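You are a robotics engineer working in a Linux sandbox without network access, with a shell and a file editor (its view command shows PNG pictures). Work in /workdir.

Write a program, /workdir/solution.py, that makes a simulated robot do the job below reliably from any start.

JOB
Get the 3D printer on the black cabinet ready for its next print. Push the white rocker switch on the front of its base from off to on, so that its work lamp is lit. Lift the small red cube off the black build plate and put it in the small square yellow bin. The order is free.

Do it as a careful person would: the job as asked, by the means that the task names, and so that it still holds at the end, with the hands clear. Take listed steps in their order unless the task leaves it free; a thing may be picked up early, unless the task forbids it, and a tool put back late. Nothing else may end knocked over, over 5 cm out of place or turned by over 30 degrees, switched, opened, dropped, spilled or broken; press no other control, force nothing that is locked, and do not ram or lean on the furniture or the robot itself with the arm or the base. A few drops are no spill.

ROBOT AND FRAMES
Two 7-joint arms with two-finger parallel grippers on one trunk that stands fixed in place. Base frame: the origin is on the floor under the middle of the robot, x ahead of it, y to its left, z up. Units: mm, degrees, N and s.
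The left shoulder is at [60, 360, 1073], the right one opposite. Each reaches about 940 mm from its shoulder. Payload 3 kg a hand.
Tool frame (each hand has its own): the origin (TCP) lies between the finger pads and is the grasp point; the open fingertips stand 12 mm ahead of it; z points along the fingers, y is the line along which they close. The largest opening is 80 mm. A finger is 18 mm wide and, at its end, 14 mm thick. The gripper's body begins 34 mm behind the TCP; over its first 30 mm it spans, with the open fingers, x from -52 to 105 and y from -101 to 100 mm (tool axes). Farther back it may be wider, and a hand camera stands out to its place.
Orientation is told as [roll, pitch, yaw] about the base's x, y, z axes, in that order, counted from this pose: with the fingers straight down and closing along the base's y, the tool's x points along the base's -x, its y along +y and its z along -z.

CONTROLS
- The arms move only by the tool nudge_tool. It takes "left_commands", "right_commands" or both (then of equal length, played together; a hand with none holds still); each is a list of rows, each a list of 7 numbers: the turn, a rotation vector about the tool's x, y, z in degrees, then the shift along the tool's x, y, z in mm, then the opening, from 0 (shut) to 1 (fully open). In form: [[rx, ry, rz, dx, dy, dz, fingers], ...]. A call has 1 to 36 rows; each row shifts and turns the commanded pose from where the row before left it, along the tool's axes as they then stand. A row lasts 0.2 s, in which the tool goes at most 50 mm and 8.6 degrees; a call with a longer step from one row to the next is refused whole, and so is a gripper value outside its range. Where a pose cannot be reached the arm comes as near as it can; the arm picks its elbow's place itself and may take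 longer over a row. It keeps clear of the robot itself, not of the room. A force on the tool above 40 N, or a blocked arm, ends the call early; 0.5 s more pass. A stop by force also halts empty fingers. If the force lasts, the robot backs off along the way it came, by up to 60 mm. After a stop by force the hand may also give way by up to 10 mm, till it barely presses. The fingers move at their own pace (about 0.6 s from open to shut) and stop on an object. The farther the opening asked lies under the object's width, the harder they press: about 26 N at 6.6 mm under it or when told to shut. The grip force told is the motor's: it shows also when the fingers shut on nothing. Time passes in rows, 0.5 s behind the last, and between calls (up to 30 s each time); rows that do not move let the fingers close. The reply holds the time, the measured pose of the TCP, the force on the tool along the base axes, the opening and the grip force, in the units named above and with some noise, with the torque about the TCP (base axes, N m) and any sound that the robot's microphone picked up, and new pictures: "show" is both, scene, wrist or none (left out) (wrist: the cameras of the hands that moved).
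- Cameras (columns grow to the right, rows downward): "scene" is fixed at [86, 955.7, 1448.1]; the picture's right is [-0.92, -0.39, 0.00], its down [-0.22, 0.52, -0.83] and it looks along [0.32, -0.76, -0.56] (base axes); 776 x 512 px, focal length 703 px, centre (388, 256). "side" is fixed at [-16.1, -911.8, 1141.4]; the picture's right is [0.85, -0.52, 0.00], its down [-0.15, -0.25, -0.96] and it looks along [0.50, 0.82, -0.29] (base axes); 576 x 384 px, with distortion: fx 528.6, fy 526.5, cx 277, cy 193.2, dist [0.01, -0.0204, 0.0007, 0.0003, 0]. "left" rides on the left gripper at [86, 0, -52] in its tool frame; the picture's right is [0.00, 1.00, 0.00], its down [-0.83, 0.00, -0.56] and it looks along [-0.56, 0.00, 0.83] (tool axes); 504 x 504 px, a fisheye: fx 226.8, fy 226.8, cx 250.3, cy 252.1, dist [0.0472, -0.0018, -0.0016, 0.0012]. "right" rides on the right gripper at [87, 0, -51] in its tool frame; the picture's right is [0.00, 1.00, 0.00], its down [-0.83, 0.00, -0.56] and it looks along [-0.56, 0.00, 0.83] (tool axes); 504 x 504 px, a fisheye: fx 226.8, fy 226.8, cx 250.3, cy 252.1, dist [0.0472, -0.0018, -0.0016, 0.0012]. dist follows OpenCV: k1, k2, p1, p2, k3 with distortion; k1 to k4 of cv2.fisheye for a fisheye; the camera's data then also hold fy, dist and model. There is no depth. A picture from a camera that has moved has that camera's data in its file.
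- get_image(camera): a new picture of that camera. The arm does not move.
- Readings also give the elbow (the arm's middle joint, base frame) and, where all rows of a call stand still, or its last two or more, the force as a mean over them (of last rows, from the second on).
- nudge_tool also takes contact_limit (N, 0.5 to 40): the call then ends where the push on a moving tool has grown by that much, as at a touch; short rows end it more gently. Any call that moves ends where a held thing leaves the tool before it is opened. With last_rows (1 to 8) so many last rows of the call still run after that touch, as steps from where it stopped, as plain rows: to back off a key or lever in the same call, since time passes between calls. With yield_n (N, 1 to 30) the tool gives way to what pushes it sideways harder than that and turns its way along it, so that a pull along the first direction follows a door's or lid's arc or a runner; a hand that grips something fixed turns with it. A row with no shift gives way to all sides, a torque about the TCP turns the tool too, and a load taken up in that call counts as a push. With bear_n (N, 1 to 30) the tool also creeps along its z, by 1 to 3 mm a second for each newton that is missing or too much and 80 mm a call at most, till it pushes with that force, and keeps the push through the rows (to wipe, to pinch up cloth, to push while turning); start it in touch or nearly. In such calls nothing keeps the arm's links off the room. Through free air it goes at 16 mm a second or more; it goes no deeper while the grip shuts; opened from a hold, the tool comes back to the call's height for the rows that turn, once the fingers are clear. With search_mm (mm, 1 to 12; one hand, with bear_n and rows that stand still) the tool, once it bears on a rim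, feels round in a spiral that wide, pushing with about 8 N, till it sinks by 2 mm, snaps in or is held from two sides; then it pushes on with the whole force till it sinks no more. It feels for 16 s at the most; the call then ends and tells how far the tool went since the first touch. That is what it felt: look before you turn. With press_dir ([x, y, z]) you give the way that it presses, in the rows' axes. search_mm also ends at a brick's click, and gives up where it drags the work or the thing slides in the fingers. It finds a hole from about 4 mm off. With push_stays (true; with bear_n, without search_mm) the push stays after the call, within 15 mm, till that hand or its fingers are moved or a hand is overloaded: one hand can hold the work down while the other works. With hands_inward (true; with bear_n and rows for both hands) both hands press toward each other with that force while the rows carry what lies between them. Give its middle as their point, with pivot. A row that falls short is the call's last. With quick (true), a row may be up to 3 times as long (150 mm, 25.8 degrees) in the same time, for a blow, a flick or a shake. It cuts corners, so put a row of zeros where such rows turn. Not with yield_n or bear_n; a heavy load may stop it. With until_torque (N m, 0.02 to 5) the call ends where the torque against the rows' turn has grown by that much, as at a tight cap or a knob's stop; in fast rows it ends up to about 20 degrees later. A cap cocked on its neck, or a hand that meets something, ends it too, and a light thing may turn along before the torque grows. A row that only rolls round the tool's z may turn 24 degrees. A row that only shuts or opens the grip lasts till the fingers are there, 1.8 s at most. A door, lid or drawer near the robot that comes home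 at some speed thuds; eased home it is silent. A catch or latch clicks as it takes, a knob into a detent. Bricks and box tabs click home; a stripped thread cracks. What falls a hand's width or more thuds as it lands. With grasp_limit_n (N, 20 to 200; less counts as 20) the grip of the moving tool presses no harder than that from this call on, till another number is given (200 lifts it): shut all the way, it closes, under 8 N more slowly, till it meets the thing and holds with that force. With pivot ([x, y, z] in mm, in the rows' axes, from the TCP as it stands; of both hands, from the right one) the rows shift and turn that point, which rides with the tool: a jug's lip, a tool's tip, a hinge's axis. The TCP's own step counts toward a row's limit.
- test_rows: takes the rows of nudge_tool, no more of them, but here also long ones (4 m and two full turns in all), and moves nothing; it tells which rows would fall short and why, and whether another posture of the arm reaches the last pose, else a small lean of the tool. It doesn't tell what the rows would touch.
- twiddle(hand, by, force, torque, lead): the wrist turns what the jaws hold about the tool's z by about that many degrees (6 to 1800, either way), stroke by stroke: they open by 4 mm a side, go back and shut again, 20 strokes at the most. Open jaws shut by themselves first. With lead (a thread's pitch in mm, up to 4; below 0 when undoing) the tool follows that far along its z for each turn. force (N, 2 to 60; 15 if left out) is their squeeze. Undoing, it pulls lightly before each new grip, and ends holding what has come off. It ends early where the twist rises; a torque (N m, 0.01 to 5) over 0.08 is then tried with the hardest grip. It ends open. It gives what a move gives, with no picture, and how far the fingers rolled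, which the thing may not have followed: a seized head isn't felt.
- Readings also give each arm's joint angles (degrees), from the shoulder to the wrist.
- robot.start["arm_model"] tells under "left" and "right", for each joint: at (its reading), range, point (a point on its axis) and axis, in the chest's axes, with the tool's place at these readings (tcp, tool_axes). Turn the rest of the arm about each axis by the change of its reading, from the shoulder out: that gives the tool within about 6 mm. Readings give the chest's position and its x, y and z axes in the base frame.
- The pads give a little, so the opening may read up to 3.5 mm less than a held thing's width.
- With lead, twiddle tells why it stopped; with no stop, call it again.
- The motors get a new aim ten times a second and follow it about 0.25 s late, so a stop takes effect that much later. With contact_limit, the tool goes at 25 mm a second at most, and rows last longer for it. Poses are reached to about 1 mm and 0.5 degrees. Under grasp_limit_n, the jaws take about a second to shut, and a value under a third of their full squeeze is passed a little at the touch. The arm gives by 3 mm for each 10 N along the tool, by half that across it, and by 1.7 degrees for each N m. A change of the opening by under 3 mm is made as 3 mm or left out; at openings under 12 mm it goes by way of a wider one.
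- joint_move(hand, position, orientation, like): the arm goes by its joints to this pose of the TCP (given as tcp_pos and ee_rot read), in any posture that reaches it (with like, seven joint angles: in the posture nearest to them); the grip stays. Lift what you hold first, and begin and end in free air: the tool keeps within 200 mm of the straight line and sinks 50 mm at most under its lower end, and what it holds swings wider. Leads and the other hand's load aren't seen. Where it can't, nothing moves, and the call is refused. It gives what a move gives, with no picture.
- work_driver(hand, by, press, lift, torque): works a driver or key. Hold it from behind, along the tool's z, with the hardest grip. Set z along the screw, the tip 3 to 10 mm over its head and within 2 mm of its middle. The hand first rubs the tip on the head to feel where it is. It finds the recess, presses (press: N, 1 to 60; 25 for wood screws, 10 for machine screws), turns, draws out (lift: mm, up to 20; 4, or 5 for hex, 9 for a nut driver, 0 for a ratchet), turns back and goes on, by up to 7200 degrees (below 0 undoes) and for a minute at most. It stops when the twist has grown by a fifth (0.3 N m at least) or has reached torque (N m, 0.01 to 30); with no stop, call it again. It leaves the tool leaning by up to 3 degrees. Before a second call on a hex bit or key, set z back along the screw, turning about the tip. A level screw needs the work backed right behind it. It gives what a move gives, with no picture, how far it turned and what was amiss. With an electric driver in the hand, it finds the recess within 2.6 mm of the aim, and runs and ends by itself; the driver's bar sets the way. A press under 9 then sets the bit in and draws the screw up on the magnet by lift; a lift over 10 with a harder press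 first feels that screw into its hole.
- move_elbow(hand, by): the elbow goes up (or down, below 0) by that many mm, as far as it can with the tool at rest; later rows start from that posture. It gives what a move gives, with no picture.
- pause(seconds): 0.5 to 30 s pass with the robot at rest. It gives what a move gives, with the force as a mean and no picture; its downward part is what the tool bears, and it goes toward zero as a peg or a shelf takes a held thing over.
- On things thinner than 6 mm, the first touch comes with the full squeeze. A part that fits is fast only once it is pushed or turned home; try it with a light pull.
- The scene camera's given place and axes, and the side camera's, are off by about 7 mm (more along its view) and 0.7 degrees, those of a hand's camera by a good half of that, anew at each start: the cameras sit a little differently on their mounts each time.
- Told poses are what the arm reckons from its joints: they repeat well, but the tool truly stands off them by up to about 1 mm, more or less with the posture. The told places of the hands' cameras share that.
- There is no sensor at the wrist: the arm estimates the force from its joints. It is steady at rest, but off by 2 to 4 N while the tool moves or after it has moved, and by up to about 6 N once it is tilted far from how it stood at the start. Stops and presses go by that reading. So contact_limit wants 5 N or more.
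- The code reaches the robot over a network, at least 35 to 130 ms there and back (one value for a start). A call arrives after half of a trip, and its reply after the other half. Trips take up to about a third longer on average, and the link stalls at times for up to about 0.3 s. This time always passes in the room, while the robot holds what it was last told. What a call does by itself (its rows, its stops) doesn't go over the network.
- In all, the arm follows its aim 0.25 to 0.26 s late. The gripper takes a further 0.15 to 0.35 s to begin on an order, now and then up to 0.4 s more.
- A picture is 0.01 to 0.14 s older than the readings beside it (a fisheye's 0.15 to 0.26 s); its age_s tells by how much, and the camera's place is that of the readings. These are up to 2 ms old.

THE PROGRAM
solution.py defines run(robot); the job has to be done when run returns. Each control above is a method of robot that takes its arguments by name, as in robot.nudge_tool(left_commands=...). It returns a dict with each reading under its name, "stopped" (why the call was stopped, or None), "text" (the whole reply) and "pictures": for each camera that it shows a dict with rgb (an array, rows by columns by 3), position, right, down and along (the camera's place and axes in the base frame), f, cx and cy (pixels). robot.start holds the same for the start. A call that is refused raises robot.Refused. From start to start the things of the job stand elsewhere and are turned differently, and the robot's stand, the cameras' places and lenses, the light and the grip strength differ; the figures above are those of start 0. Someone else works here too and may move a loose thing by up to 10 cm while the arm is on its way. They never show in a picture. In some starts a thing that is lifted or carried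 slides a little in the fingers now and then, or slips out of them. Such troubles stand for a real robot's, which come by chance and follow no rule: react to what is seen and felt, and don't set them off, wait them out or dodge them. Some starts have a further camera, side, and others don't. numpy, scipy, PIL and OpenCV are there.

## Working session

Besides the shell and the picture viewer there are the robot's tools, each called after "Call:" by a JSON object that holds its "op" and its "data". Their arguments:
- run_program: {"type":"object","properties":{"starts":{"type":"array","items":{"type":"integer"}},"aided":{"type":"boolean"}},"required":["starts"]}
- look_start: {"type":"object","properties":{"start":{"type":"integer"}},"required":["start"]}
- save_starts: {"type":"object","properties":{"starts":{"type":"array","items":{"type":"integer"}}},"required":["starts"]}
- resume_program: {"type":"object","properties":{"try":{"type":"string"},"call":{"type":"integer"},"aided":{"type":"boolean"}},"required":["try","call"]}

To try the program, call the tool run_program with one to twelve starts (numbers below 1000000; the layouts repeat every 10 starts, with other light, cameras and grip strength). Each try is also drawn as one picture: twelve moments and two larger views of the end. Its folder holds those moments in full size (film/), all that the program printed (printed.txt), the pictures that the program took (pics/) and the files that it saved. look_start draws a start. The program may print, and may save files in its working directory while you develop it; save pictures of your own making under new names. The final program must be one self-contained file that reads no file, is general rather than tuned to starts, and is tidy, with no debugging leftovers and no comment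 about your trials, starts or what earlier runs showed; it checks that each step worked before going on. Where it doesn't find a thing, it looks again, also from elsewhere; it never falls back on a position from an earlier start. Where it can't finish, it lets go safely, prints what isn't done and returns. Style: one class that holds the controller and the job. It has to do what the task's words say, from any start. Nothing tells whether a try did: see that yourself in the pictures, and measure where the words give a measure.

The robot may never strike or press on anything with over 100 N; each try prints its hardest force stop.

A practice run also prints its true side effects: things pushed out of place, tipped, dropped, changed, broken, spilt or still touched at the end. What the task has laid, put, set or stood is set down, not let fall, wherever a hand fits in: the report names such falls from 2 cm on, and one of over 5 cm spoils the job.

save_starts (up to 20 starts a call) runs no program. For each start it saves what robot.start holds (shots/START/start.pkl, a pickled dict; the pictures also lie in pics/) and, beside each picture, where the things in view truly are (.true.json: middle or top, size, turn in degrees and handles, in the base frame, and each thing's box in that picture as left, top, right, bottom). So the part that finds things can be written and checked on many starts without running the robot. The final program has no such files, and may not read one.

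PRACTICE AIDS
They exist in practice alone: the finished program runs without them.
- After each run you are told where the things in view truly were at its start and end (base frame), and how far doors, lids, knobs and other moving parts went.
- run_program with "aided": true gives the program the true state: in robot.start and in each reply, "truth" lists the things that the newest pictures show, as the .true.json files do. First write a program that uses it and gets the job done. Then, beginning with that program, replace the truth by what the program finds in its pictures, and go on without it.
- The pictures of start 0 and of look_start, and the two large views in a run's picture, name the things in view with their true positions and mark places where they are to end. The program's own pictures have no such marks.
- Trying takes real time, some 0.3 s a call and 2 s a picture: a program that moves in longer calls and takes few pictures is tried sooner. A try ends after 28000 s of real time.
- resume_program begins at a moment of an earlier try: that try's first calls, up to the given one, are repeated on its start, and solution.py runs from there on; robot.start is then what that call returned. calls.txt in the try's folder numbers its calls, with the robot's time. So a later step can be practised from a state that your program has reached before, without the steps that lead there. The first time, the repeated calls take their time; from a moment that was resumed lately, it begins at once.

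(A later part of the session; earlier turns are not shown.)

```bash
cd /workdir && wc -l job.py && cat job.py
```

```text
801 job.py
"""Get the 3D printer ready: switch its work lamp on and put the red cube into the yellow bin.

The hand cameras find the printer, and all further work is done in the printer's own frame:
origin on the cabinet top, x into the printer, y to its left, z up; mm and degrees.
A pose is a pair (position, rotation matrix); a box is (x0, x1, y0, y1, z0, z1).
"""
import itertools

import cv2
import numpy as np
from scipy.spatial.transform import Rotation

DOWN = np.diag([-1.0, 1.0, -1.0])
UP = np.array([0.0, 0.0, 1.0])
INWARD = np.array([1.0, 0.0, 0.0])
FULL_GAP = 80.0
CORNERS = np.array(list(itertools.product((-0.5, 0.5), repeat=3)))
EDGES = np.array([(i, j) for i in range(8) for j in range(i) if i ^ j in (1, 2, 4)])

# The loose things: size, range of hue, least saturation and the most misfit of the outline, in pixels.
UPRIGHT, TILTED = 2.0, 4.0
CUBE = {"name": "cube", "size": np.array([25.0, 25.0, 25.0]), "hue": (-28, 13), "saturation": 0.27,
        "misfit": TILTED}
BIN = {"name": "bin", "size": np.array([84.0, 84.0, 40.0]), "hue": (32, 68), "saturation": 0.55,
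       "misfit": UPRIGHT}
BIN_WALL = 3.0

# The printer's shape.
PIVOT = np.array([0.0, -130.0, 48.0])
ROCKER_OFF, ROCKER_ON = -12.0, 12.0
ROCKER_REST = 20.0  # the TCP's height over the pivot when the fingertips rest on the pressed rocker
CABINET = (-135, 470, -330, 410, -50, 0)
BASE = (12, 450, -190, 197, 0, 80)
PLATE = (128, 426, -149, 149, 122, 134.4)
BED_HOME, BED_TRAVEL = 8, 240  # how far the bed is drawn out: just short of its rear stop, and at most
BED_PARTS = [PLATE, (110, 128, -140, 20, 131, 134.4), (190, 370, -60, 68, 110, 122)]
ROD_RADIUS = 6.0
RODS = [(183.5, 183.5, -200, 230, z, z) for z in (191.5, 226.5)]
FIXED_PARTS = [
    CABINET, BASE,
    (-45, 450, -23, -13, 95, 105),      # right rail of the bed
    (-45, 450, 22, 32, 95, 105),        # left rail of the bed
    (-45, 12, -10, 18, 45, 80),         # arm under the rails
    (-52, -38, -34, 44, 45, 112),       # front bracket of the rails
    (-92, -52, -10, 18, 58, 86),        # belt knob
    (19, 29, -30, 38, 80, 110),         # middle bracket of the rails
    (-14, 12, -152, -102, 28, 58),      # ledge with the lamp switch
    (-20, 200, -290, -190, 0, 110),     # control panel and purge bin
    (60, 88, 197, 212, 30, 62),         # power switch
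    (95, 215, 197, 375, 0, 40),         # coil of cable
    (130, 215, 225, 300, 0, 150),       # leads up to the gantry
    (125, 260, 190, 285, 130, 260),     # left end of the gantry
    (99, 200, -200, -120, 150, 500),    # print head and feed tube
    (147, 168, -135, 285, 249, 400),    # print head cable
    (184, 450, -200, 260, 186, 700),    # gantry and portal
    (-330, 450, -700, -310, 0, 185),    # desk beside the cabinet
]

# The printer's look: flat patches and their colours.
BEIGE, SHADED, DARK, GREEN = (180, 165, 138), (130, 120, 95), (42, 36, 33), (48, 64, 53)
WHITE = (190, 185, 178)
PRINTER_LOOK = [
    ((14, 96, -178, -43, 80, 80), BEIGE), ((17, 55, 59, 184, 80, 80), BEIGE),
    ((45, 110, 174, 190, 80, 80), BEIGE), ((67, 129, 68, 161, 80, 80), SHADED),
    ((15, 15, -95, -50, 22, 70), SHADED), ((16, 16, 62, 177, 22, 30), SHADED),
    ((6, 12, -95, -60, 4, 4), DARK), ((-2, 4, 69, 179, 4, 4), DARK),
    ((-86, -16, 65, 180, 0, 0), DARK), ((-114, -34, -194, -134, 0, 0), DARK),
    ((115, 121, 74, 144, 122, 122), BEIGE), ((131, 137, 70, 140, 132, 132), DARK),
    ((98, 104, -121, -56, 133, 133), BEIGE), ((117, 123, -125, -72, 134, 134), DARK),
    ((141, 166, -110, 130, 134, 134), DARK),
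    ((-6, 6, -119, -107, 45, 45), GREEN), ((-6, 6, -136, -128, 55, 55), WHITE),
    ((-52, -46, -32, 32, 110, 110), GREEN), ((27, 34, -26, 38, 98, 98), GREEN),
    ((-87, -80, -4, 8, 82, 82), (160, 115, 50)),
    ((0, 0, -224, -208, 51, 51), (210, 110, 105)), ((18, 18, -224, -208, 67, 67), (125, 190, 135)),
    ((2, 2, -262, -246, 51, 51), WHITE),
]
LABEL_LOOK = [
    ((115.5, 124.5, -62, 2, 134.4, 134.4), WHITE), ((113, 126, -110, -70, 134.4, 134.4), DARK),
    ((113, 126, 9, 16, 134.4, 134.4), DARK), ((128.5, 140, -62, 2, 134.4, 134.4), DARK),
    ((111.5, 111.5, -62, 2, 134.4, 134.4), DARK),
]

# The hand behind the fingers, in tool axes: slices (z, x0, x1, half width) of each part.
HAND_PARTS = [
    [(-34, -19, 19, 100), (-80, -32, 32, 102), (-105, -32, 32, 102)],
    [(-45, -52, -29, 21), (-87, -52, -29, 21)],
    [(-33.2, 89, 90, 22), (-48.4, 67, 100, 22), (-55.6, 60, 105, 22), (-100, 20, 70, 22)],
    [(-105, -50, 50, 50), (-170, -60, 60, 60), (-200, -90, 90, 90), (-290, -90, 90, 90)],
]
FINGER = [(12, 9, 14), (-6, 9, 15), (-22, 10.5, 26.5), (-34, 10.5, 26.5)]  # z, half width, thickness
CAMERA = np.array([86.0, 0.0, -52.0])

# Grasps, the best first: the hand's lean, and how far the TCP is behind and above the cube's middle.
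GRASPS = [(20, 0, 9), (0, 0, 9), (35, 3, 7), (45, 5, 7), (53, 7, 7), (53, 9, 7.5), (53, 11, 8),
          (52, 13, 8), (28, 3, 10), (15, 0, 12), (0, 0, 12), (38, 6, 12)]
GRASP_GAP = 48.0
SLACK = 20.0  # how much lower than reckoned a held cube may hang
PAST_RAILS = 70.0  # up to this y the cube is carried over the plate, not over the gap between the rails
# Places from which to look for a thing: TCP, lean and heading of the hand.
LOOKOUTS = [((10, 40, 335), 25, 0), ((80, 40, 225), 53, 0), ((-20, 270, 300), 0, 0),
            ((-10, 40, 280), -15, 0), ((10, -60, 300), 10, 0), ((90, 330, 330), 10, -60)]


class PrinterJob:
    """The controller and the job. A step that goes wrong raises RuntimeError and is tried anew."""

    def __init__(self, robot):
        self.robot = robot
        self.state = dict(robot.start)
        self.origin, self.axes = np.zeros(3), np.eye(3)
        self.gap = {"left": FULL_GAP, "right": FULL_GAP}
        self.mount_error = {"left": np.zeros(3), "right": np.zeros(3)}
        self.bed = 0.0                   # how far the bed is drawn out
        self.seen = {}                   # name -> (x, y, z, yaw) where a loose thing was last seen
        self.held = None                 # corners of the held cube, in tool axes
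        self.regrasps = 0
        self.random = np.random.default_rng(0)

    # ---------------------------------------------------------------- geometry

    @staticmethod
    def about(axis, degrees):
        """Rotation matrices about one axis, for one angle or for many."""
        return Rotation.from_rotvec(np.multiply.outer(degrees, np.eye(3)["xyz".index(axis)]),
                                    degrees=True).as_matrix()

    def aim(self, lean, heading=0.0):
        """The tool's rotation with the fingers leaning from straight down toward a heading."""
        return self.about("z", heading) @ self.about("y", -lean) @ DOWN

    def placed(self, points, spots):
        """The points carried to each spot (x, y, z, yaw): spots by points by 3."""
        spots = np.atleast_2d(spots)
        return points @ self.about("z", spots[:, 3]).transpose(0, 2, 1) + spots[:, None, :3]

    @staticmethod
    def between(way, step, turn):
        """Poses along a way of poses, at most step mm and turn degrees apart."""
        poses = [way[0]]
        for (p, r), (q, s) in zip(way, way[1:]):
            spin = Rotation.from_matrix(r.T @ s).as_rotvec(degrees=True)
            count = int(np.ceil(max(np.linalg.norm(q - p) / step, np.linalg.norm(spin) / turn, 1)))
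            for part in np.arange(1, count + 1) / count:
                poses.append((p + (q - p) * part,
                              r @ Rotation.from_rotvec(spin * part, degrees=True).as_matrix()))
        return poses

    def search(self, score, centre, span, count=2000):
        """The best-scoring parameters within centre +- span, and their score."""
        centre, span = np.asarray(centre, float), np.asarray(span, float)
        trials = centre + span * self.random.uniform(-1, 1, (count, len(span)))
        for spread in 0.2 * 0.68 ** np.arange(13):
            scores = np.concatenate([score(trials[i:i + 1000]) for i in range(0, len(trials), 1000)])
            best = trials[np.argsort(-scores)[:30]]
            noise = self.random.normal(size=(20 * len(best), len(span)))
            trials = np.vstack([best, np.repeat(best, 20, axis=0) + spread * span * noise])
            trials = np.clip(trials, centre - span, centre + span)
        return best[0], scores.max()

    # --------------------------------------------------------------- clearance

    @staticmethod
    def skin(slices, spacing):
        """Points on the surface of a part given by slices (z, x0, x1, y0, y1)."""
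        points = []
        for a, b in zip(np.array(slices, float), np.array(slices[1:], float)):
            for z, x0, x1, y0, y1 in np.linspace(a, b, int(np.abs(b - a).max() / spacing) + 2):
                xs = np.linspace(x0, x1, int((x1 - x0) / spacing) + 2)
                ys = np.linspace(y0, y1, int((y1 - y0) / spacing / 2) + 2)
                points += [(x, y, z) for x in xs for y in ys
                           if z == slices[0][0] or x in (x0, x1) or y in (y0, y1)]
        return np.array(points)

    def hand_points(self, gap, spacing):
        """Points on the hand's surface, in tool axes."""
        parts = [self.skin([(z, x0, x1, -half, half) for z, x0, x1, half in part],
                           spacing if part[0][0] > -100 else 20) for part in HAND_PARTS]
        finger = self.skin([(z, -half, half, gap / 2, gap / 2 + thick) for z, half, thick in FINGER],
                           spacing)
        return np.vstack(parts + [finger, finger * (1, -1, 1)])

    @staticmethod
    def box_distance(points, boxes):
        """Distance of each point from the nearest box; negative inside one."""
        nearest = np.full(points.shape[:-1], np.inf)
        for box in np.reshape(boxes, (-1, 3, 2)):
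            out = np.maximum(box[:, 0] - points, points - box[:, 1])
            nearest = np.minimum(nearest, np.linalg.norm(np.maximum(out, 0), axis=-1)
                                 + np.minimum(out.max(axis=-1), 0))
        return nearest

    def bed_parts(self, bed):
        """The bed's boxes when it is drawn out so far; the plate comes first."""
        return np.array(BED_PARTS) - (bed, bed, 0, 0, 0, 0)

    def room(self, points, bed=None):
        """Distance of each point from the printer, its surroundings and the bin."""
        boxes = np.vstack([FIXED_PARTS, self.bed_parts(self.bed if bed is None else bed)])
        room = np.minimum(self.box_distance(points, boxes), self.box_distance(points, RODS) - ROD_RADIUS)
        if "bin" in self.seen:
            half, _, top = BIN["size"] / 2
            inner = half - BIN_WALL
            walls = [(-half, half, inner, half, -top, top), (inner, half, -half, half, -top, top)]
            local = (points - self.seen["bin"][:3]) @ self.about("z", self.seen["bin"][3])
            local[..., :2] = np.abs(local[..., :2])
            room = np.minimum(room, self.box_distance(local, walls))
        return room

    def clearance(self, poses, points, bed=None):
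        """The least room that tool points have at any of the poses."""
        return self.room(np.array([p + points @ r.T for p, r in poses]), bed).min()

    # ------------------------------------------------------------------ motion

    def pose(self, hand):
        turn = Rotation.from_euler("xyz", self.state[hand + "_ee_rot"], degrees=True).as_matrix() @ DOWN
        return (self.state[hand + "_tcp_pos"] - self.origin) @ self.axes, self.axes.T @ turn

    def rows(self, hand, way, step, turn):
        poses = self.between([self.pose(hand), *way], step, turn)
        return [[*Rotation.from_matrix(r.T @ s).as_rotvec(degrees=True).tolist(),
                 *((q - p) @ r).tolist(), self.gap[hand] / FULL_GAP]
                for (p, r), (q, s) in zip(poses, poses[1:])]

    def play(self, hand, rows, **options):
        """Run rows and come to rest; tell why the arm was stopped, if it was."""
        rows = rows + [[0, 0, 0, 0, 0, 0, self.gap[hand] / FULL_GAP]]
        for first in range(0, len(rows), 36):
            reply = self.robot.nudge_tool(**{hand + "_commands": rows[first:first + 36]}, **options)
            self.state.update(reply)
            if reply["stopped"]:
                return reply["stopped"]
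        return None

    def move(self, hand, way, step=25.0):
        """Go along a way through free air."""
        for leg, tolerance in ((way, 3), (way[-1:], 8)):
            stopped = self.play(hand, self.rows(hand, leg, step, 6.0))
            if stopped:
                raise RuntimeError(f"the {hand} hand was {stopped}")
            miss = np.linalg.norm(self.pose(hand)[0] - way[-1][0])
            if miss < tolerance:
                return
            if miss > 25:
                break
        raise RuntimeError(f"the {hand} hand fell short of its goal")

    def feel(self, hand, goal, step, limit):
        """Go straight toward a pose until a touch; tell whether there was one."""
        return self.play(hand, self.rows(hand, [goal], step, 3.0), contact_limit=limit) is not None

    def set_gap(self, hand, gap):
        self.gap[hand] = gap
        self.play(hand, [[0, 0, 0, 0, 0, 0, gap / FULL_GAP]] * 2)

    def holding(self):
        """Whether the left fingers are shut on something as wide as the cube."""
        if self.gap["left"] > 0 or not 18 < self.state["left_finger_gap"] < 38:
            self.held = None
        return self.held is not None

    def in_reach(self, hand, way):
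        reply = self.robot.test_rows(**{hand + "_commands": self.rows(hand, way, 80.0, 20.0)})
        return "fall short" not in reply["text"]

    def route(self, hand, goal, then=()):
        """The most direct clear way to a pose from which the arm can go on to others, or None."""
        start = self.pose(hand)
        points = self.hand_points(max(self.gap[hand], self.state[hand + "_finger_gap"]), 10)
        if self.clearance([goal], points) < 2:
            return None
        if hand == "left" and self.holding():
            points = np.vstack([points, self.held, self.held - SLACK * UP @ goal[1]])
        ways = [[goal]]
        for lift, back in itertools.product((0, 30, 70, 130, 200), (0, 40, 100)):
            height = max(start[0][2], goal[0][2]) + lift
            ways.append([(np.array([p[0] - back, p[1], height]), r) for p, r in (start, goal)] + [goal])
        ways.sort(key=lambda way: len(self.between([start, *way], 10, 3)))
        ends = [(p, self.clearance([(p, r)], points)) for p, r in (start, goal)]
        for margin, way in itertools.product((14, 7), ways):
            if all(self.clearance([(p, r)], points)
                   > min(margin, *(room - 2 + 0.15 * np.linalg.norm(p - q) for q, room in ends))
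                   for p, r in self.between([start, *way], 15, 5)):
                if self.in_reach(hand, [*way, *then]):
                    return way
        return None

    def travel(self, hand, goal, then=()):
        """Go to a pose by a clear way; tell whether there was one."""
< truncated lines 292-505 >
...20, 0, 40, 55, 65, 74, 81), asides):
            turn = self.aim(np.clip(slant - 18, -10, 53))
            eye = target + self.about("y", -slant) @ (0, aside, distance)
            pose = (eye - turn @ CAMERA, turn)
            if (self.room(np.linspace(eye, target + 12 * UP, 60)[:-4]).min() > 8
                    and self.clearance([pose], points) > 12 and self.travel("left", pose)):
                return self.look("left")
        return None

    def measure(self, thing, guess):
        """The thing's spot from two close views around a guess, or None if it isn't there."""
        sightings = []
        for asides in ((60, 85, 35), (-20, 0, -45)):
            view = self.view_of(guess[:3], asides)
            blob = view and self.blob_at(view, thing, guess, 40)
            if not blob:
                return None
            sightings.append((view, *blob))
        spot, misfit = self.fit(sightings, thing, guess, (35, 25, 15, 50))
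        if misfit > thing["misfit"] or not all(0.6 < self.coverage(view, area, thing, spot) < 1.5
                                               for view, _, area in sightings):
            return None
        for support in self.supports(thing) if misfit < UPRIGHT else ():
            if abs(self.box_distance(spot[:3], support) - thing["size"][2] / 2) < thing["size"][2] / 5:
                spot[2] = support[5] + thing["size"][2] / 2
                return (spot + self.fit(sightings, thing, spot, (8, 8, 0, 10))[0]) / 2
        return spot

    def find(self, thing):
        """Look for a loose thing, first from here and then from one lookout after another."""
        for lookout in [None] + LOOKOUTS:
            if lookout and not self.travel("left", (np.array(lookout[0], float), self.aim(*lookout[1:]))):
                continue
            for guess in self.candidates(self.look("left"), thing)[:2]:
                spot = guess if thing is CUBE and self.in_bin(guess) else self.measure(thing, guess)
                if spot is not None:
                    self.seen[thing["name"]] = spot
                    return spot
        raise LookupError(f"the {thing['name']} was not found")

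    def measure_bed(self):
        """Measure how far the bed is drawn out, by the label on the plate's tab."""
        points, colours = self.patch_points(LABEL_LOOK)
        for y, z in ((20, 290), (60, 340)):
            if self.travel("left", (np.array([60 - self.bed, y, z]), self.aim(15))):
                view = self.look("left")
                shift, likeness = self.search(
                    lambda shifts: self.likeness(view, points + shifts[:, None], colours),
                    (-self.bed, 0, 0), (150, 8, 0), 4000)
                if likeness > 0.7:
                    self.bed = -shift[0]
                    return
        raise RuntimeError("the build plate was not found")

    # ------------------------------------------------------------- lamp switch

    def rocker_views(self, offsets):
        views = []
        for offset in offsets:
            self.move("right", [(PIVOT + offset, self.aim(-8))])
            views.append(self.look("right"))
        return views

    def switch_lamp_on(self):
        """Press the rocker's raised far end until it is seen to lie the other way."""
        turn = self.aim(-8)
        left, right, close = (-5, 60, 75), (-5, -45, 75), (-5, 0, 58)
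        self.set_gap("right", 0.0)
        if not self.travel("right", (PIVOT + (-10, 0, 100), turn)):
            raise RuntimeError("there is no clear way to the lamp switch")
        slope, offset = self.fit_rocker(self.rocker_views((right, left, close)), 15, 0.65)
        self.origin = self.origin + self.axes @ offset
        for x, limit in ((-3.5, 14), (-3.5, 24), (-5, 30), (-2, 30)):
            if slope == ROCKER_ON:
                break
            self.move("right", [(PIVOT + (x - 1.5, 0, 40), turn)], 10)
            self.move("right", [(PIVOT + (x - 1, 0, 27), turn)], 4)
            self.feel("right", (PIVOT + (x + 0.5, 0, 12), turn), 1.5, limit)
            height_error = self.pose("right")[0][2] - PIVOT[2] - ROCKER_REST
            self.move("right", [(PIVOT + (x - 1.5, 0, 40), turn)], 8)
            slope, _ = self.fit_rocker(self.rocker_views((close,)), 3, 0.5)
            if slope == ROCKER_ON and abs(height_error) < 7:
                self.origin = self.origin + height_error * UP
        return slope == ROCKER_ON

    # -------------------------------------------------------------------- bed

    def slide_bed(self, goal):
        """Slide the bed along its rails with the shut fingertips pressed on the plate."""
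        turn = self.aim(40)
        for _ in range(4):
            self.measure_bed()
            if abs(self.bed - goal) < 8:
                return
            stroke = (self.bed - goal) * INWARD
            cube_y = self.seen["cube"][1]
            touch = np.array([PLATE[0] + 15 - self.bed, 0 if abs(cube_y) > 42 else cube_y + 42, PLATE[5] + 15])
            self.set_gap("left", 0.0)
            if not self.travel("left", (touch - 16 * turn[:, 2], turn), [(touch + stroke, turn)]):
                raise RuntimeError("there is no clear way to the build plate")
            self.move("left", [(touch + 9 * UP, turn)], 4)
            if self.feel("left", (touch - 7 * UP, turn), 2.0, 6):
                start = self.pose("left")[0]
                if not self.play("left", self.rows("left", [(start - 8 * UP, turn)], 2.0, 3.0)):
                    self.feel("left", (self.pose("left")[0] + stroke, turn), 5.0, 16)
                self.bed -= self.pose("left")[0][0] - start[0]
                self.play("left", self.rows("left", [(self.pose("left")[0] + 14 * UP, turn)], 4.0, 3.0))
            self.move("left", [(self.pose("left")[0] - 25 * turn[:, 2], turn)], 8)
        raise RuntimeError("the bed does not slide as it should")

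    # -------------------------------------------------------------------- cube

    def grasps(self, cube, bed):
        """Clear grasps of the cube, the best first; a fallen cube may also be taken askew."""
        points = self.hand_points(GRASP_GAP, 4)
        square = (cube[3] + 45) % 90 - 45
        headings, rolls = [square, square - np.clip(square, -12, 12), square - 90, square + 90], [0]
        if cube[2] < PLATE[5]:
            headings += sorted(range(-105, 106, 15), key=lambda angle: abs((angle - square + 45) % 90 - 45))
            rolls += [-15, 15]
        for roll, heading, (lean, behind, above) in itertools.product(rolls, headings, GRASPS):
            turn = self.aim(lean, heading) @ self.about("x", roll)
            position = cube[:3] + self.about("z", heading) @ (-behind, 0, above)
            if abs(heading) < 110 and all(
                    self.clearance([(position - back * turn[:, 2], turn)], points, bed) > room
                    for back, room in ((0, 2.5), (15, 2.5), (30, 4), (45, 6))):
                yield position, turn

    def way_out(self, position, turn):
        """Where the steepest clear lift from a grasp ends."""
        points = self.hand_points(self.state["left_finger_gap"], 4)
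        for share in (0, 0.3, 0.6):
            lift = 55 * ((1 - share) * UP - share * turn[:, 2])
            if all(self.clearance([(position + part * lift, turn)], points) > 3 + 5 * part
                   for part in np.linspace(0.2, 1, 5)):
                return position + lift
        return position - 60 * turn[:, 2]

    def grip_is_firm(self):
        """Whether the held cube is still seen where the fingers took it."""
        position, turn = self.pose("left")
        return self.blob_at(self.look("left"), CUBE, position + turn @ self.held.mean(0), 9) is not None

    def pick(self, cube):
        """Take the cube and lift it; where the hand doesn't fit in, slide the bed instead."""
        for position, turn in itertools.islice(self.grasps(cube, self.bed), 6):
            standoff = (position - 45 * turn[:, 2], turn)
            if self.travel("left", standoff, [(position, turn)]):
                break
        else:
            self.bring_out(cube)
            return
        if not self.still_there(CUBE, cube, 9):
            raise RuntimeError("the cube is no longer where it was")
        if self.feel("left", (position, turn), 4.0, 8):
            self.move("left", [(self.pose("left")[0] - 1.5 * turn[:, 2], turn)])
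        reached = self.pose("left")[0]
        if np.linalg.norm(reached - position) < 7:
            self.set_gap("left", 0.0)
            self.held = (self.placed(CORNERS * CUBE["size"], cube)[0] - reached) @ turn
        if self.holding():
            standoff = (self.way_out(reached, turn), turn)
            self.move("left", [standoff], 6)
            if self.regrasps >= 3 or self.grip_is_firm():
                return
            self.regrasps += 1
            self.feel("left", (reached, turn), 3.0, 6)
        self.set_gap("left", GRASP_GAP)
        self.move("left", [standoff], 6)
        raise RuntimeError("the cube did not sit well in the fingers")

    def bring_out(self, cube):
        """Slide the bed to where the cube can be grasped with room to spare."""
        rides = self.box_distance(cube[:3], self.bed_parts(self.bed)[0]) < CUBE["size"][2] * 0.7
        for bed in np.arange(self.bed + 25, BED_TRAVEL, 20) if rides else [BED_HOME]:
            if abs(bed - self.bed) > 8 and any(self.grasps(cube + (rides * (self.bed - bed), 0, 0, 0), bed)):
                self.slide_bed(min(bed + 50, BED_TRAVEL) if rides else bed)
                return
        raise RuntimeError("the hand does not fit in beside the cube")

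    def settings(self, spot):
        """Clear poses that stand the held cube on a spot, the best first."""
        points = self.hand_points(self.state["left_finger_gap"] + 8, 5)
        found = []
        for lean, heading in itertools.product((0, 10, 20, 28, 35), range(-100, 50, 10)):
            turn = self.aim(lean, heading)
            corners = self.held @ turn.T
            position = spot - (*corners.mean(0)[:2], corners[:, 2].min())
            drop = corners[:, 2].mean() - corners[:, 2].min() - CUBE["size"][2] / 2
            rooms = [self.clearance([(position + lift * UP, turn)], points) for lift in (0, 8, 30, 70)]
            if min(rooms[1:]) > 2 and rooms[0] > -3:
                found.append((min(*rooms, 10) - drop - abs(heading + 40) / 30, position, turn))
        return [(position, turn) for _, position, turn in sorted(found, key=lambda item: -item[0])]

    def lower(self, position, turn):
        """Lower the held cube until it rests; tell whether that is at about this pose."""
        for limit in (6, 9):
            self.feel("left", (position - 12 * UP, turn), 3.0, limit)
            if self.pose("left")[0][2] < position[2] + SLACK + 5 or not self.holding():
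                return True
        return False

    def let_go(self):
        position, turn = self.pose("left")
        if self.holding():
            self.set_gap("left", self.state["left_finger_gap"] + 9)
        self.move("left", [(position + 70 * UP, turn)], 8)

    def place(self):
        """Stand the held cube on the bin's floor, watching that the bin stays where it is."""
        spot = self.seen["bin"]
        position, turn = self.pose("left")
        if position[1] < PAST_RAILS and position[2] > PLATE[5]:
            self.travel("left", (np.array([position[0], PAST_RAILS, position[2]]), turn))
        for position, turn in self.settings(np.array([spot[0], spot[1], BIN_WALL]))[:8]:
            above = (position + (BIN["size"][2] + SLACK + 10) * UP, turn)
            if self.travel("left", above, [(position, turn)]):
                break
        else:
            raise RuntimeError("the hand does not fit in over the bin")
        if self.still_there(BIN, spot, 9):
            if self.lower(position, turn) and self.still_there(BIN, spot, 22):
                self.let_go()
                return
            self.move("left", [above], 8)
        self.find(BIN)

    def in_bin(self, cube):
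        offset = (cube[:3] - self.seen["bin"][:3]) @ self.about("z", self.seen["bin"][3])
        return bool(np.all(np.abs(offset) < BIN["size"] / 2 - (8, 8, 0)))

    def move_cube(self):
        """One round of looking, picking and placing; tell whether the cube was seen in the bin."""
        if not self.holding():
            self.set_gap("left", GRASP_GAP)
            if "bin" not in self.seen:
                self.find(BIN)
            cube = self.find(CUBE)
            if self.in_bin(cube):
                self.find(BIN)
                return self.in_bin(cube)
            self.pick(cube)
        if self.holding():
            self.place()
        return False

    def put_down(self):
        """Stand a cube that is still held on the printer's base."""
        if self.holding():
            for position, turn in self.settings(np.array([40.0, 120.0, BASE[5]])):
                if self.travel("left", (position + 45 * UP, turn)) and self.lower(position, turn):
                    self.let_go()
                    break
        return not self.holding()

    def restore_bed(self):
        if self.bed > BED_HOME + 8:
            self.slide_bed(BED_HOME)
        return True

    # --------------------------------------------------------------------- job

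    def withdraw(self, hand):
        side = 1 if hand == "left" else -1
        rest = (np.array([400.0, side * 330.0, 1000.0]) - self.origin) @ self.axes
        return self.travel(hand, (rest, self.axes.T @ DOWN))

    def attempt(self, step, times, *arguments):
        """Repeat a step until it tells of success, or until three searches have been in vain."""
        searches = 0
        for _ in range(times):
            try:
                if step(*arguments):
                    return True
            except (RuntimeError, LookupError, self.robot.Refused) as trouble:
                print(f"{step.__name__}: {trouble}")
                searches += isinstance(trouble, LookupError)
                if searches == 3:
                    break
        return False

    def run(self):
        try:
            self.find_printer()
        except (RuntimeError, self.robot.Refused) as trouble:
            print(f"Not done: the lamp is not switched on and the cube is not in the bin ({trouble}).")
            return
        done = {"the lamp is not switched on": self.attempt(self.switch_lamp_on, 3)}
        self.attempt(self.withdraw, 2, "right")
        done["the cube is not in the bin"] = self.attempt(self.move_cube, 20)
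        done["the cube is still held"] = self.attempt(self.put_down, 2)
        done["the bed is not slid back"] = self.attempt(self.restore_bed, 2)
        done["the hands are not clear"] = all([self.attempt(self.withdraw, 2, hand) for hand in self.gap])
        missing = [text for text, success in done.items() if not success]
        print("Not done: " + "; ".join(missing) + "." if missing else "Done.")


def run(robot):
    PrinterJob(robot).run()
```

```bash
cd /workdir && sed -n 286,510p job.py
```

```text
        return None

    def travel(self, hand, goal, then=()):
        """Go to a pose by a clear way; tell whether there was one."""
        way = self.route(hand, goal, then)
        if way:
            self.move(hand, way, 18.0 if hand == "left" and self.holding() else 30.0)
        return way is not None

    # ------------------------------------------------------------------ vision

    def look(self, hand):
        """A new picture of a hand's camera, with the camera's place in the working frame."""
        view = dict(self.robot.get_image(camera=hand)["pictures"][hand])
        axes = np.array([view["right"], view["down"], view["along"]])
        view["position"] = (view["position"] + self.mount_error[hand] @ axes - self.origin) @ self.axes
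        view["axes"] = axes @ self.axes
        view["tone"] = cv2.GaussianBlur(np.log(view["rgb"].astype(np.float32) + 25), (0, 0), 0.7)
        return view

    @staticmethod
    def lens(view, angle):
        """The fisheye's image radius, in focal lengths, at an angle off its axis."""
        return angle * np.polyval([*view["dist"][::-1], 1], angle ** 2)

    def project(self, view, points):
        local = ((points - view["position"]) @ view["axes"].T).astype(np.float32)
        radius = np.maximum(np.hypot(local[..., 0], local[..., 1]), 1e-9)
        scale = self.lens(view, np.arctan2(radius, local[..., 2])) / radius
        return local[..., :2] * scale[..., None] * (view["f"], view["fy"]) + (view["cx"], view["cy"])

    def rays(self, view, pixels):
        flat = (pixels - (view["cx"], view["cy"])) / (view["f"], view["fy"])
        radius = np.maximum(np.linalg.norm(flat, axis=1), 1e-9)
        table = np.linspace(0, 1.6, 400)
        angle = np.interp(radius, self.lens(view, table), table)
        return np.column_stack([flat * (np.sin(angle) / radius)[:, None], np.cos(angle)]) @ view["axes"]

    @staticmethod
    def tones(view, pixels):
        return cv2.remap(view["tone"], pixels.astype(np.float32), None, cv2.INTER_LINEAR)

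    def likeness(self, view, points, colours):
        """Correlation of a model's colours with the picture, for each placing of its points."""
        pixels = self.project(view, points)
        off_centre = np.linalg.norm(pixels - (view["cx"], view["cy"]), axis=-1) / view["f"]
        shown = ((off_centre < 1.15) & (pixels[..., 1] > 0)
                 & (pixels[..., 1] < view["cy"] + 0.23 * view["fy"]))[..., None]
        seen = self.tones(view, pixels)
        mean = (seen * shown).sum(1, keepdims=True) / np.maximum(shown.sum(1, keepdims=True), 1)
        seen = (seen - mean) * shown
        model = np.log(colours + 25.0)
        model -= model.mean(0)
        return (seen * model).sum((1, 2)) / np.sqrt((seen ** 2).sum((1, 2)) * (model ** 2).sum() + 1)

    @staticmethod
    def patch_points(patches):
        """Points spread over coloured patches, and their colours."""
        points, colours = [], []
        for box, colour in patches:
            low, high = np.reshape(box, (3, 2)).T
            counts = np.minimum((high - low) // 8 + 1 + (high > low), (3, 6, 3)).astype(int)
            grid = list(itertools.product(*map(np.linspace, low, high, counts)))
            points += grid
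            colours += [colour] * len(grid)
        return np.array(points), np.array(colours)

    def calibrate(self, hand):
        """Find where the camera sits, by the edges between the open fingers and their dark pads."""
        self.mount_error[hand] = np.zeros(3)
        view, (position, turn) = self.look(hand), self.pose(hand)
        y = self.state[hand + "_finger_gap"] / 2 + 8.5
        side = np.linspace((9, y, -3), (9, y, 9), 10)
        back = np.linspace((-6, y, -4.5), (8, y, -4.5), 10)
        light = np.vstack([side + (0, 0.7, 0), back + (0, 0.5, -0.5)])
        dark = np.vstack([side - (0, 0.7, 0), back - (0, 0.5, -0.5)])
        light, dark = (position + np.vstack([p, p * (1, -1, 1)]) @ turn.T for p in (light, dark))

        def contrast(errors):
            shifts = (errors @ view["axes"])[:, None]
            step = (self.tones(view, self.project(view, light - shifts))
                    - self.tones(view, self.project(view, dark - shifts)))
            step = step.reshape(len(errors), 4, -1, 3).mean(2)
            return (np.sqrt(np.maximum(step[:, ::2].mean(2), 0)).sum(1)
                    + np.sqrt(np.abs(step[:, 1::2]).mean(2)).sum(1))

        self.mount_error[hand], score = self.search(contrast, np.zeros(3), (12, 12, 20), 20000)
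        return score > 2.6

    def find_printer(self):
        """Survey the room with both hands and take the printer's frame as the working frame."""
        points, colours = self.patch_points(PRINTER_LOOK)
        for x, y, z, lean in ((490, 200, 980, 15), (450, 260, 1060, 25), (430, 180, 1000, 0)):
            for hand, side in (("right", -1), ("left", 1)):
                self.move(hand, [(np.array([x, side * y, z], float), self.aim(lean))])
            if not all([self.calibrate(hand) for hand in self.gap]):
                continue
            views = [self.look(hand) for hand in self.gap]

            def score(spots):
                model = self.placed(points, spots)
                return np.mean([self.likeness(view, model, colours) for view in views], axis=0)

            rough, _ = self.search(score, (600, 0, 600, 0), (200, 300, 120, 35), 20000)
            spot, likeness = self.search(score, rough, (25, 25, 25, 6))
            if likeness > 0.7:
                self.origin, self.axes = spot[:3], self.about("z", spot[3])
                return
        raise RuntimeError("the printer was not found")

    def fit_rocker(self, views, span, least):
        """Fit the rocker's face with its O and I: its slope, and its offset from PIVOT."""
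        x, y = (grid.ravel() for grid in np.meshgrid(np.arange(-9, 9.5, 0.75), np.arange(-9, 9.1, 0.75)))
        x, y = (values[(np.abs(y) < 6) | (x < 0)] for values in (x, y))
        ring = np.hypot(x + 4.25, y) - 2.35
        bar = np.hypot(np.maximum(np.abs(x - 5.5) - 2.45, 0), y)
        ink = np.exp(-ring ** 2) + np.exp(-bar ** 2)
        grey = 20 + 200 * (1 - 0.4 * ink) / (1 + np.exp(2.5 * (np.abs(y) - 6.85)))
        colours = np.repeat(grey[:, None], 3, axis=1)
        marks = np.abs(y) < 5
        fits = []
        for slope in (ROCKER_OFF, ROCKER_ON):
            face = PIVOT + np.column_stack([x, y, np.full_like(x, 7)]) @ self.about("y", slope).T

            def score(offsets):
                model = face + offsets[:, None]
                return np.mean([self.likeness(view, model[:, part], colours[part])
                                for view in views for part in (marks, slice(None))], axis=0)

            fits.append((*self.search(score, np.zeros(3), (span,) * 3, 300 * span)[::-1], slope))
        likeness, offset, slope = max(fits, key=lambda fit: fit[0])
        if likeness < least:
            raise RuntimeError("the lamp switch was not recognised")
        return slope, offset

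    def outlines(self, view, thing):
        """The blobs of a thing's colour: the rays of each one's outline, and its area in pixels."""
        rgb = cv2.resize(view["rgb"], None, fx=2, fy=2, interpolation=cv2.INTER_CUBIC)
        hue, saturation, value = cv2.split(cv2.cvtColor(rgb.astype(np.float32) / 255, cv2.COLOR_RGB2HSV))
        hue = (hue + 180) % 360 - 180
        coloured = (hue > thing["hue"][0]) & (hue < thing["hue"][1]) & (saturation > thing["saturation"])
        chroma = saturation * value * coloured
        mask = chroma > np.maximum(np.where(saturation > 0.65, 0.05, 0.1),
                                   0.35 * cv2.dilate(chroma, np.ones((9, 9))))
        mask = cv2.morphologyEx(mask.astype(np.uint8), cv2.MORPH_OPEN, np.ones((3, 3)))
        blobs = []
        for contour in cv2.findContours(mask, cv2.RETR_EXTERNAL, cv2.CHAIN_APPROX_NONE)[0]:
            area = cv2.contourArea(contour) / 4
            if area > 30:
                picked = contour[np.linspace(0, len(contour) - 1, 60).astype(int), 0]
                blobs.append((self.rays(view, picked / 2 - 0.25), area))
        return blobs

    def misfit(self, view, rays, thing, spots):
        """How far, in pixels, an outline lies from the thing's own outline at each spot."""
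        corners = self.placed(CORNERS * thing["size"], spots) - view["position"]
        planes = np.cross(corners[:, EDGES[:, 0]], corners[:, EDGES[:, 1]])
        planes *= -np.sign(planes @ corners.mean(1)[:, :, None]) / np.linalg.norm(planes, axis=2)[..., None]
        bounding = (planes @ corners.transpose(0, 2, 1)).max(2) < 1e-3
        outside = np.where(bounding[..., None], planes @ rays.T, -1).max(1) * view["f"]
        return np.expm1(np.log1p(np.abs(outside)).mean(1))

    def coverage(self, view, area, thing, spot):
        """A blob's area as a share of what the thing would cover at a spot."""
        corners = self.project(view, self.placed(CORNERS * thing["size"], spot)[0])
        return area / cv2.contourArea(cv2.convexHull(corners.astype(np.float32)))

    def blob_at(self, view, thing, spot, within):
        """The largest blob of the thing's colour that is seen within so many mm of a spot, or None."""
        near = []
        for rays, area in self.outlines(view, thing):
            middle = rays.mean(0) / np.linalg.norm(rays.mean(0))
            if np.linalg.norm(np.cross(middle, spot[:3] - view["position"])) < within:
                near.append((rays, area))
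        return max(near, key=lambda blob: blob[1], default=None)

    def fit(self, sightings, thing, guess, span):
        """The spot near a guess that best fits some (view, rays, area) sightings, and its misfit."""
        spot, score = self.search(
            lambda spots: -np.mean([self.misfit(view, rays, thing, spots) for view, rays, _ in sightings], 0),
            guess, span, 3000)
        return spot, -score

    def still_there(self, thing, spot, within):
        """Whether a new picture shows the thing within so many mm of a spot; depth counts less."""
        view = self.look("left")
        blob = self.blob_at(view, thing, spot, 40)
        if blob is None:
            return False
        shift = self.fit([(view, *blob)], thing, spot, (40, 40, 3, 20))[0][:3] - spot[:3]
        sight = spot[:3] - view["position"]
        return np.linalg.norm(shift - 0.7 * sight * (shift @ sight) / (sight @ sight)) < within

    def supports(self, thing):
        """The boxes on which a thing may stand."""
        if thing is BIN:
            return [CABINET]
        return [self.bed_parts(self.bed)[0], BASE, CABINET]

    def candidates(self, view, thing):
        """Spots at which one picture may show the thing, the likeliest first."""
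        found = []
        for (rays, area), support in itertools.product(self.outlines(view, thing), self.supports(thing)):
            middle, height = rays.mean(0), support[5] + thing["size"][2] / 2
            reach = (height - view["position"][2]) / middle[2]
            spot = np.append(view["position"] + middle * reach, 0)
            if (reach > 0 and self.box_distance(spot[:3], support) < thing["size"][2]
                    and 0.45 < self.coverage(view, area, thing, spot) < 2.2
                    and self.room(np.linspace(view["position"], spot[:3], 100)).min() > -5):
                spot, misfit = self.fit([(view, rays, area)], thing, spot, (25, 15, 1, 50))
                if misfit < 2.5:
                    found.append((misfit, spot))
        return [spot for _, spot in sorted(found, key=lambda item: item[0])]

    def view_of(self, target, asides):
        """Bring the left camera to where it has a free sight of a target, and look."""
        points = self.hand_points(GRASP_GAP, 10)
        for distance, slant, aside in itertools.product((190, 240, 300), (20, 0, 40, 55, 65, 74, 81), asides):
            turn = self.aim(np.clip(slant - 18, -10, 53))
            eye = target + self.about("y", -slant) @ (0, aside, distance)
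            pose = (eye - turn @ CAMERA, turn)
            if (self.room(np.linspace(eye, target + 12 * UP, 60)[:-4]).min() > 8
                    and self.clearance([pose], points) > 12 and self.travel("left", pose)):
                return self.look("left")
        return None
```

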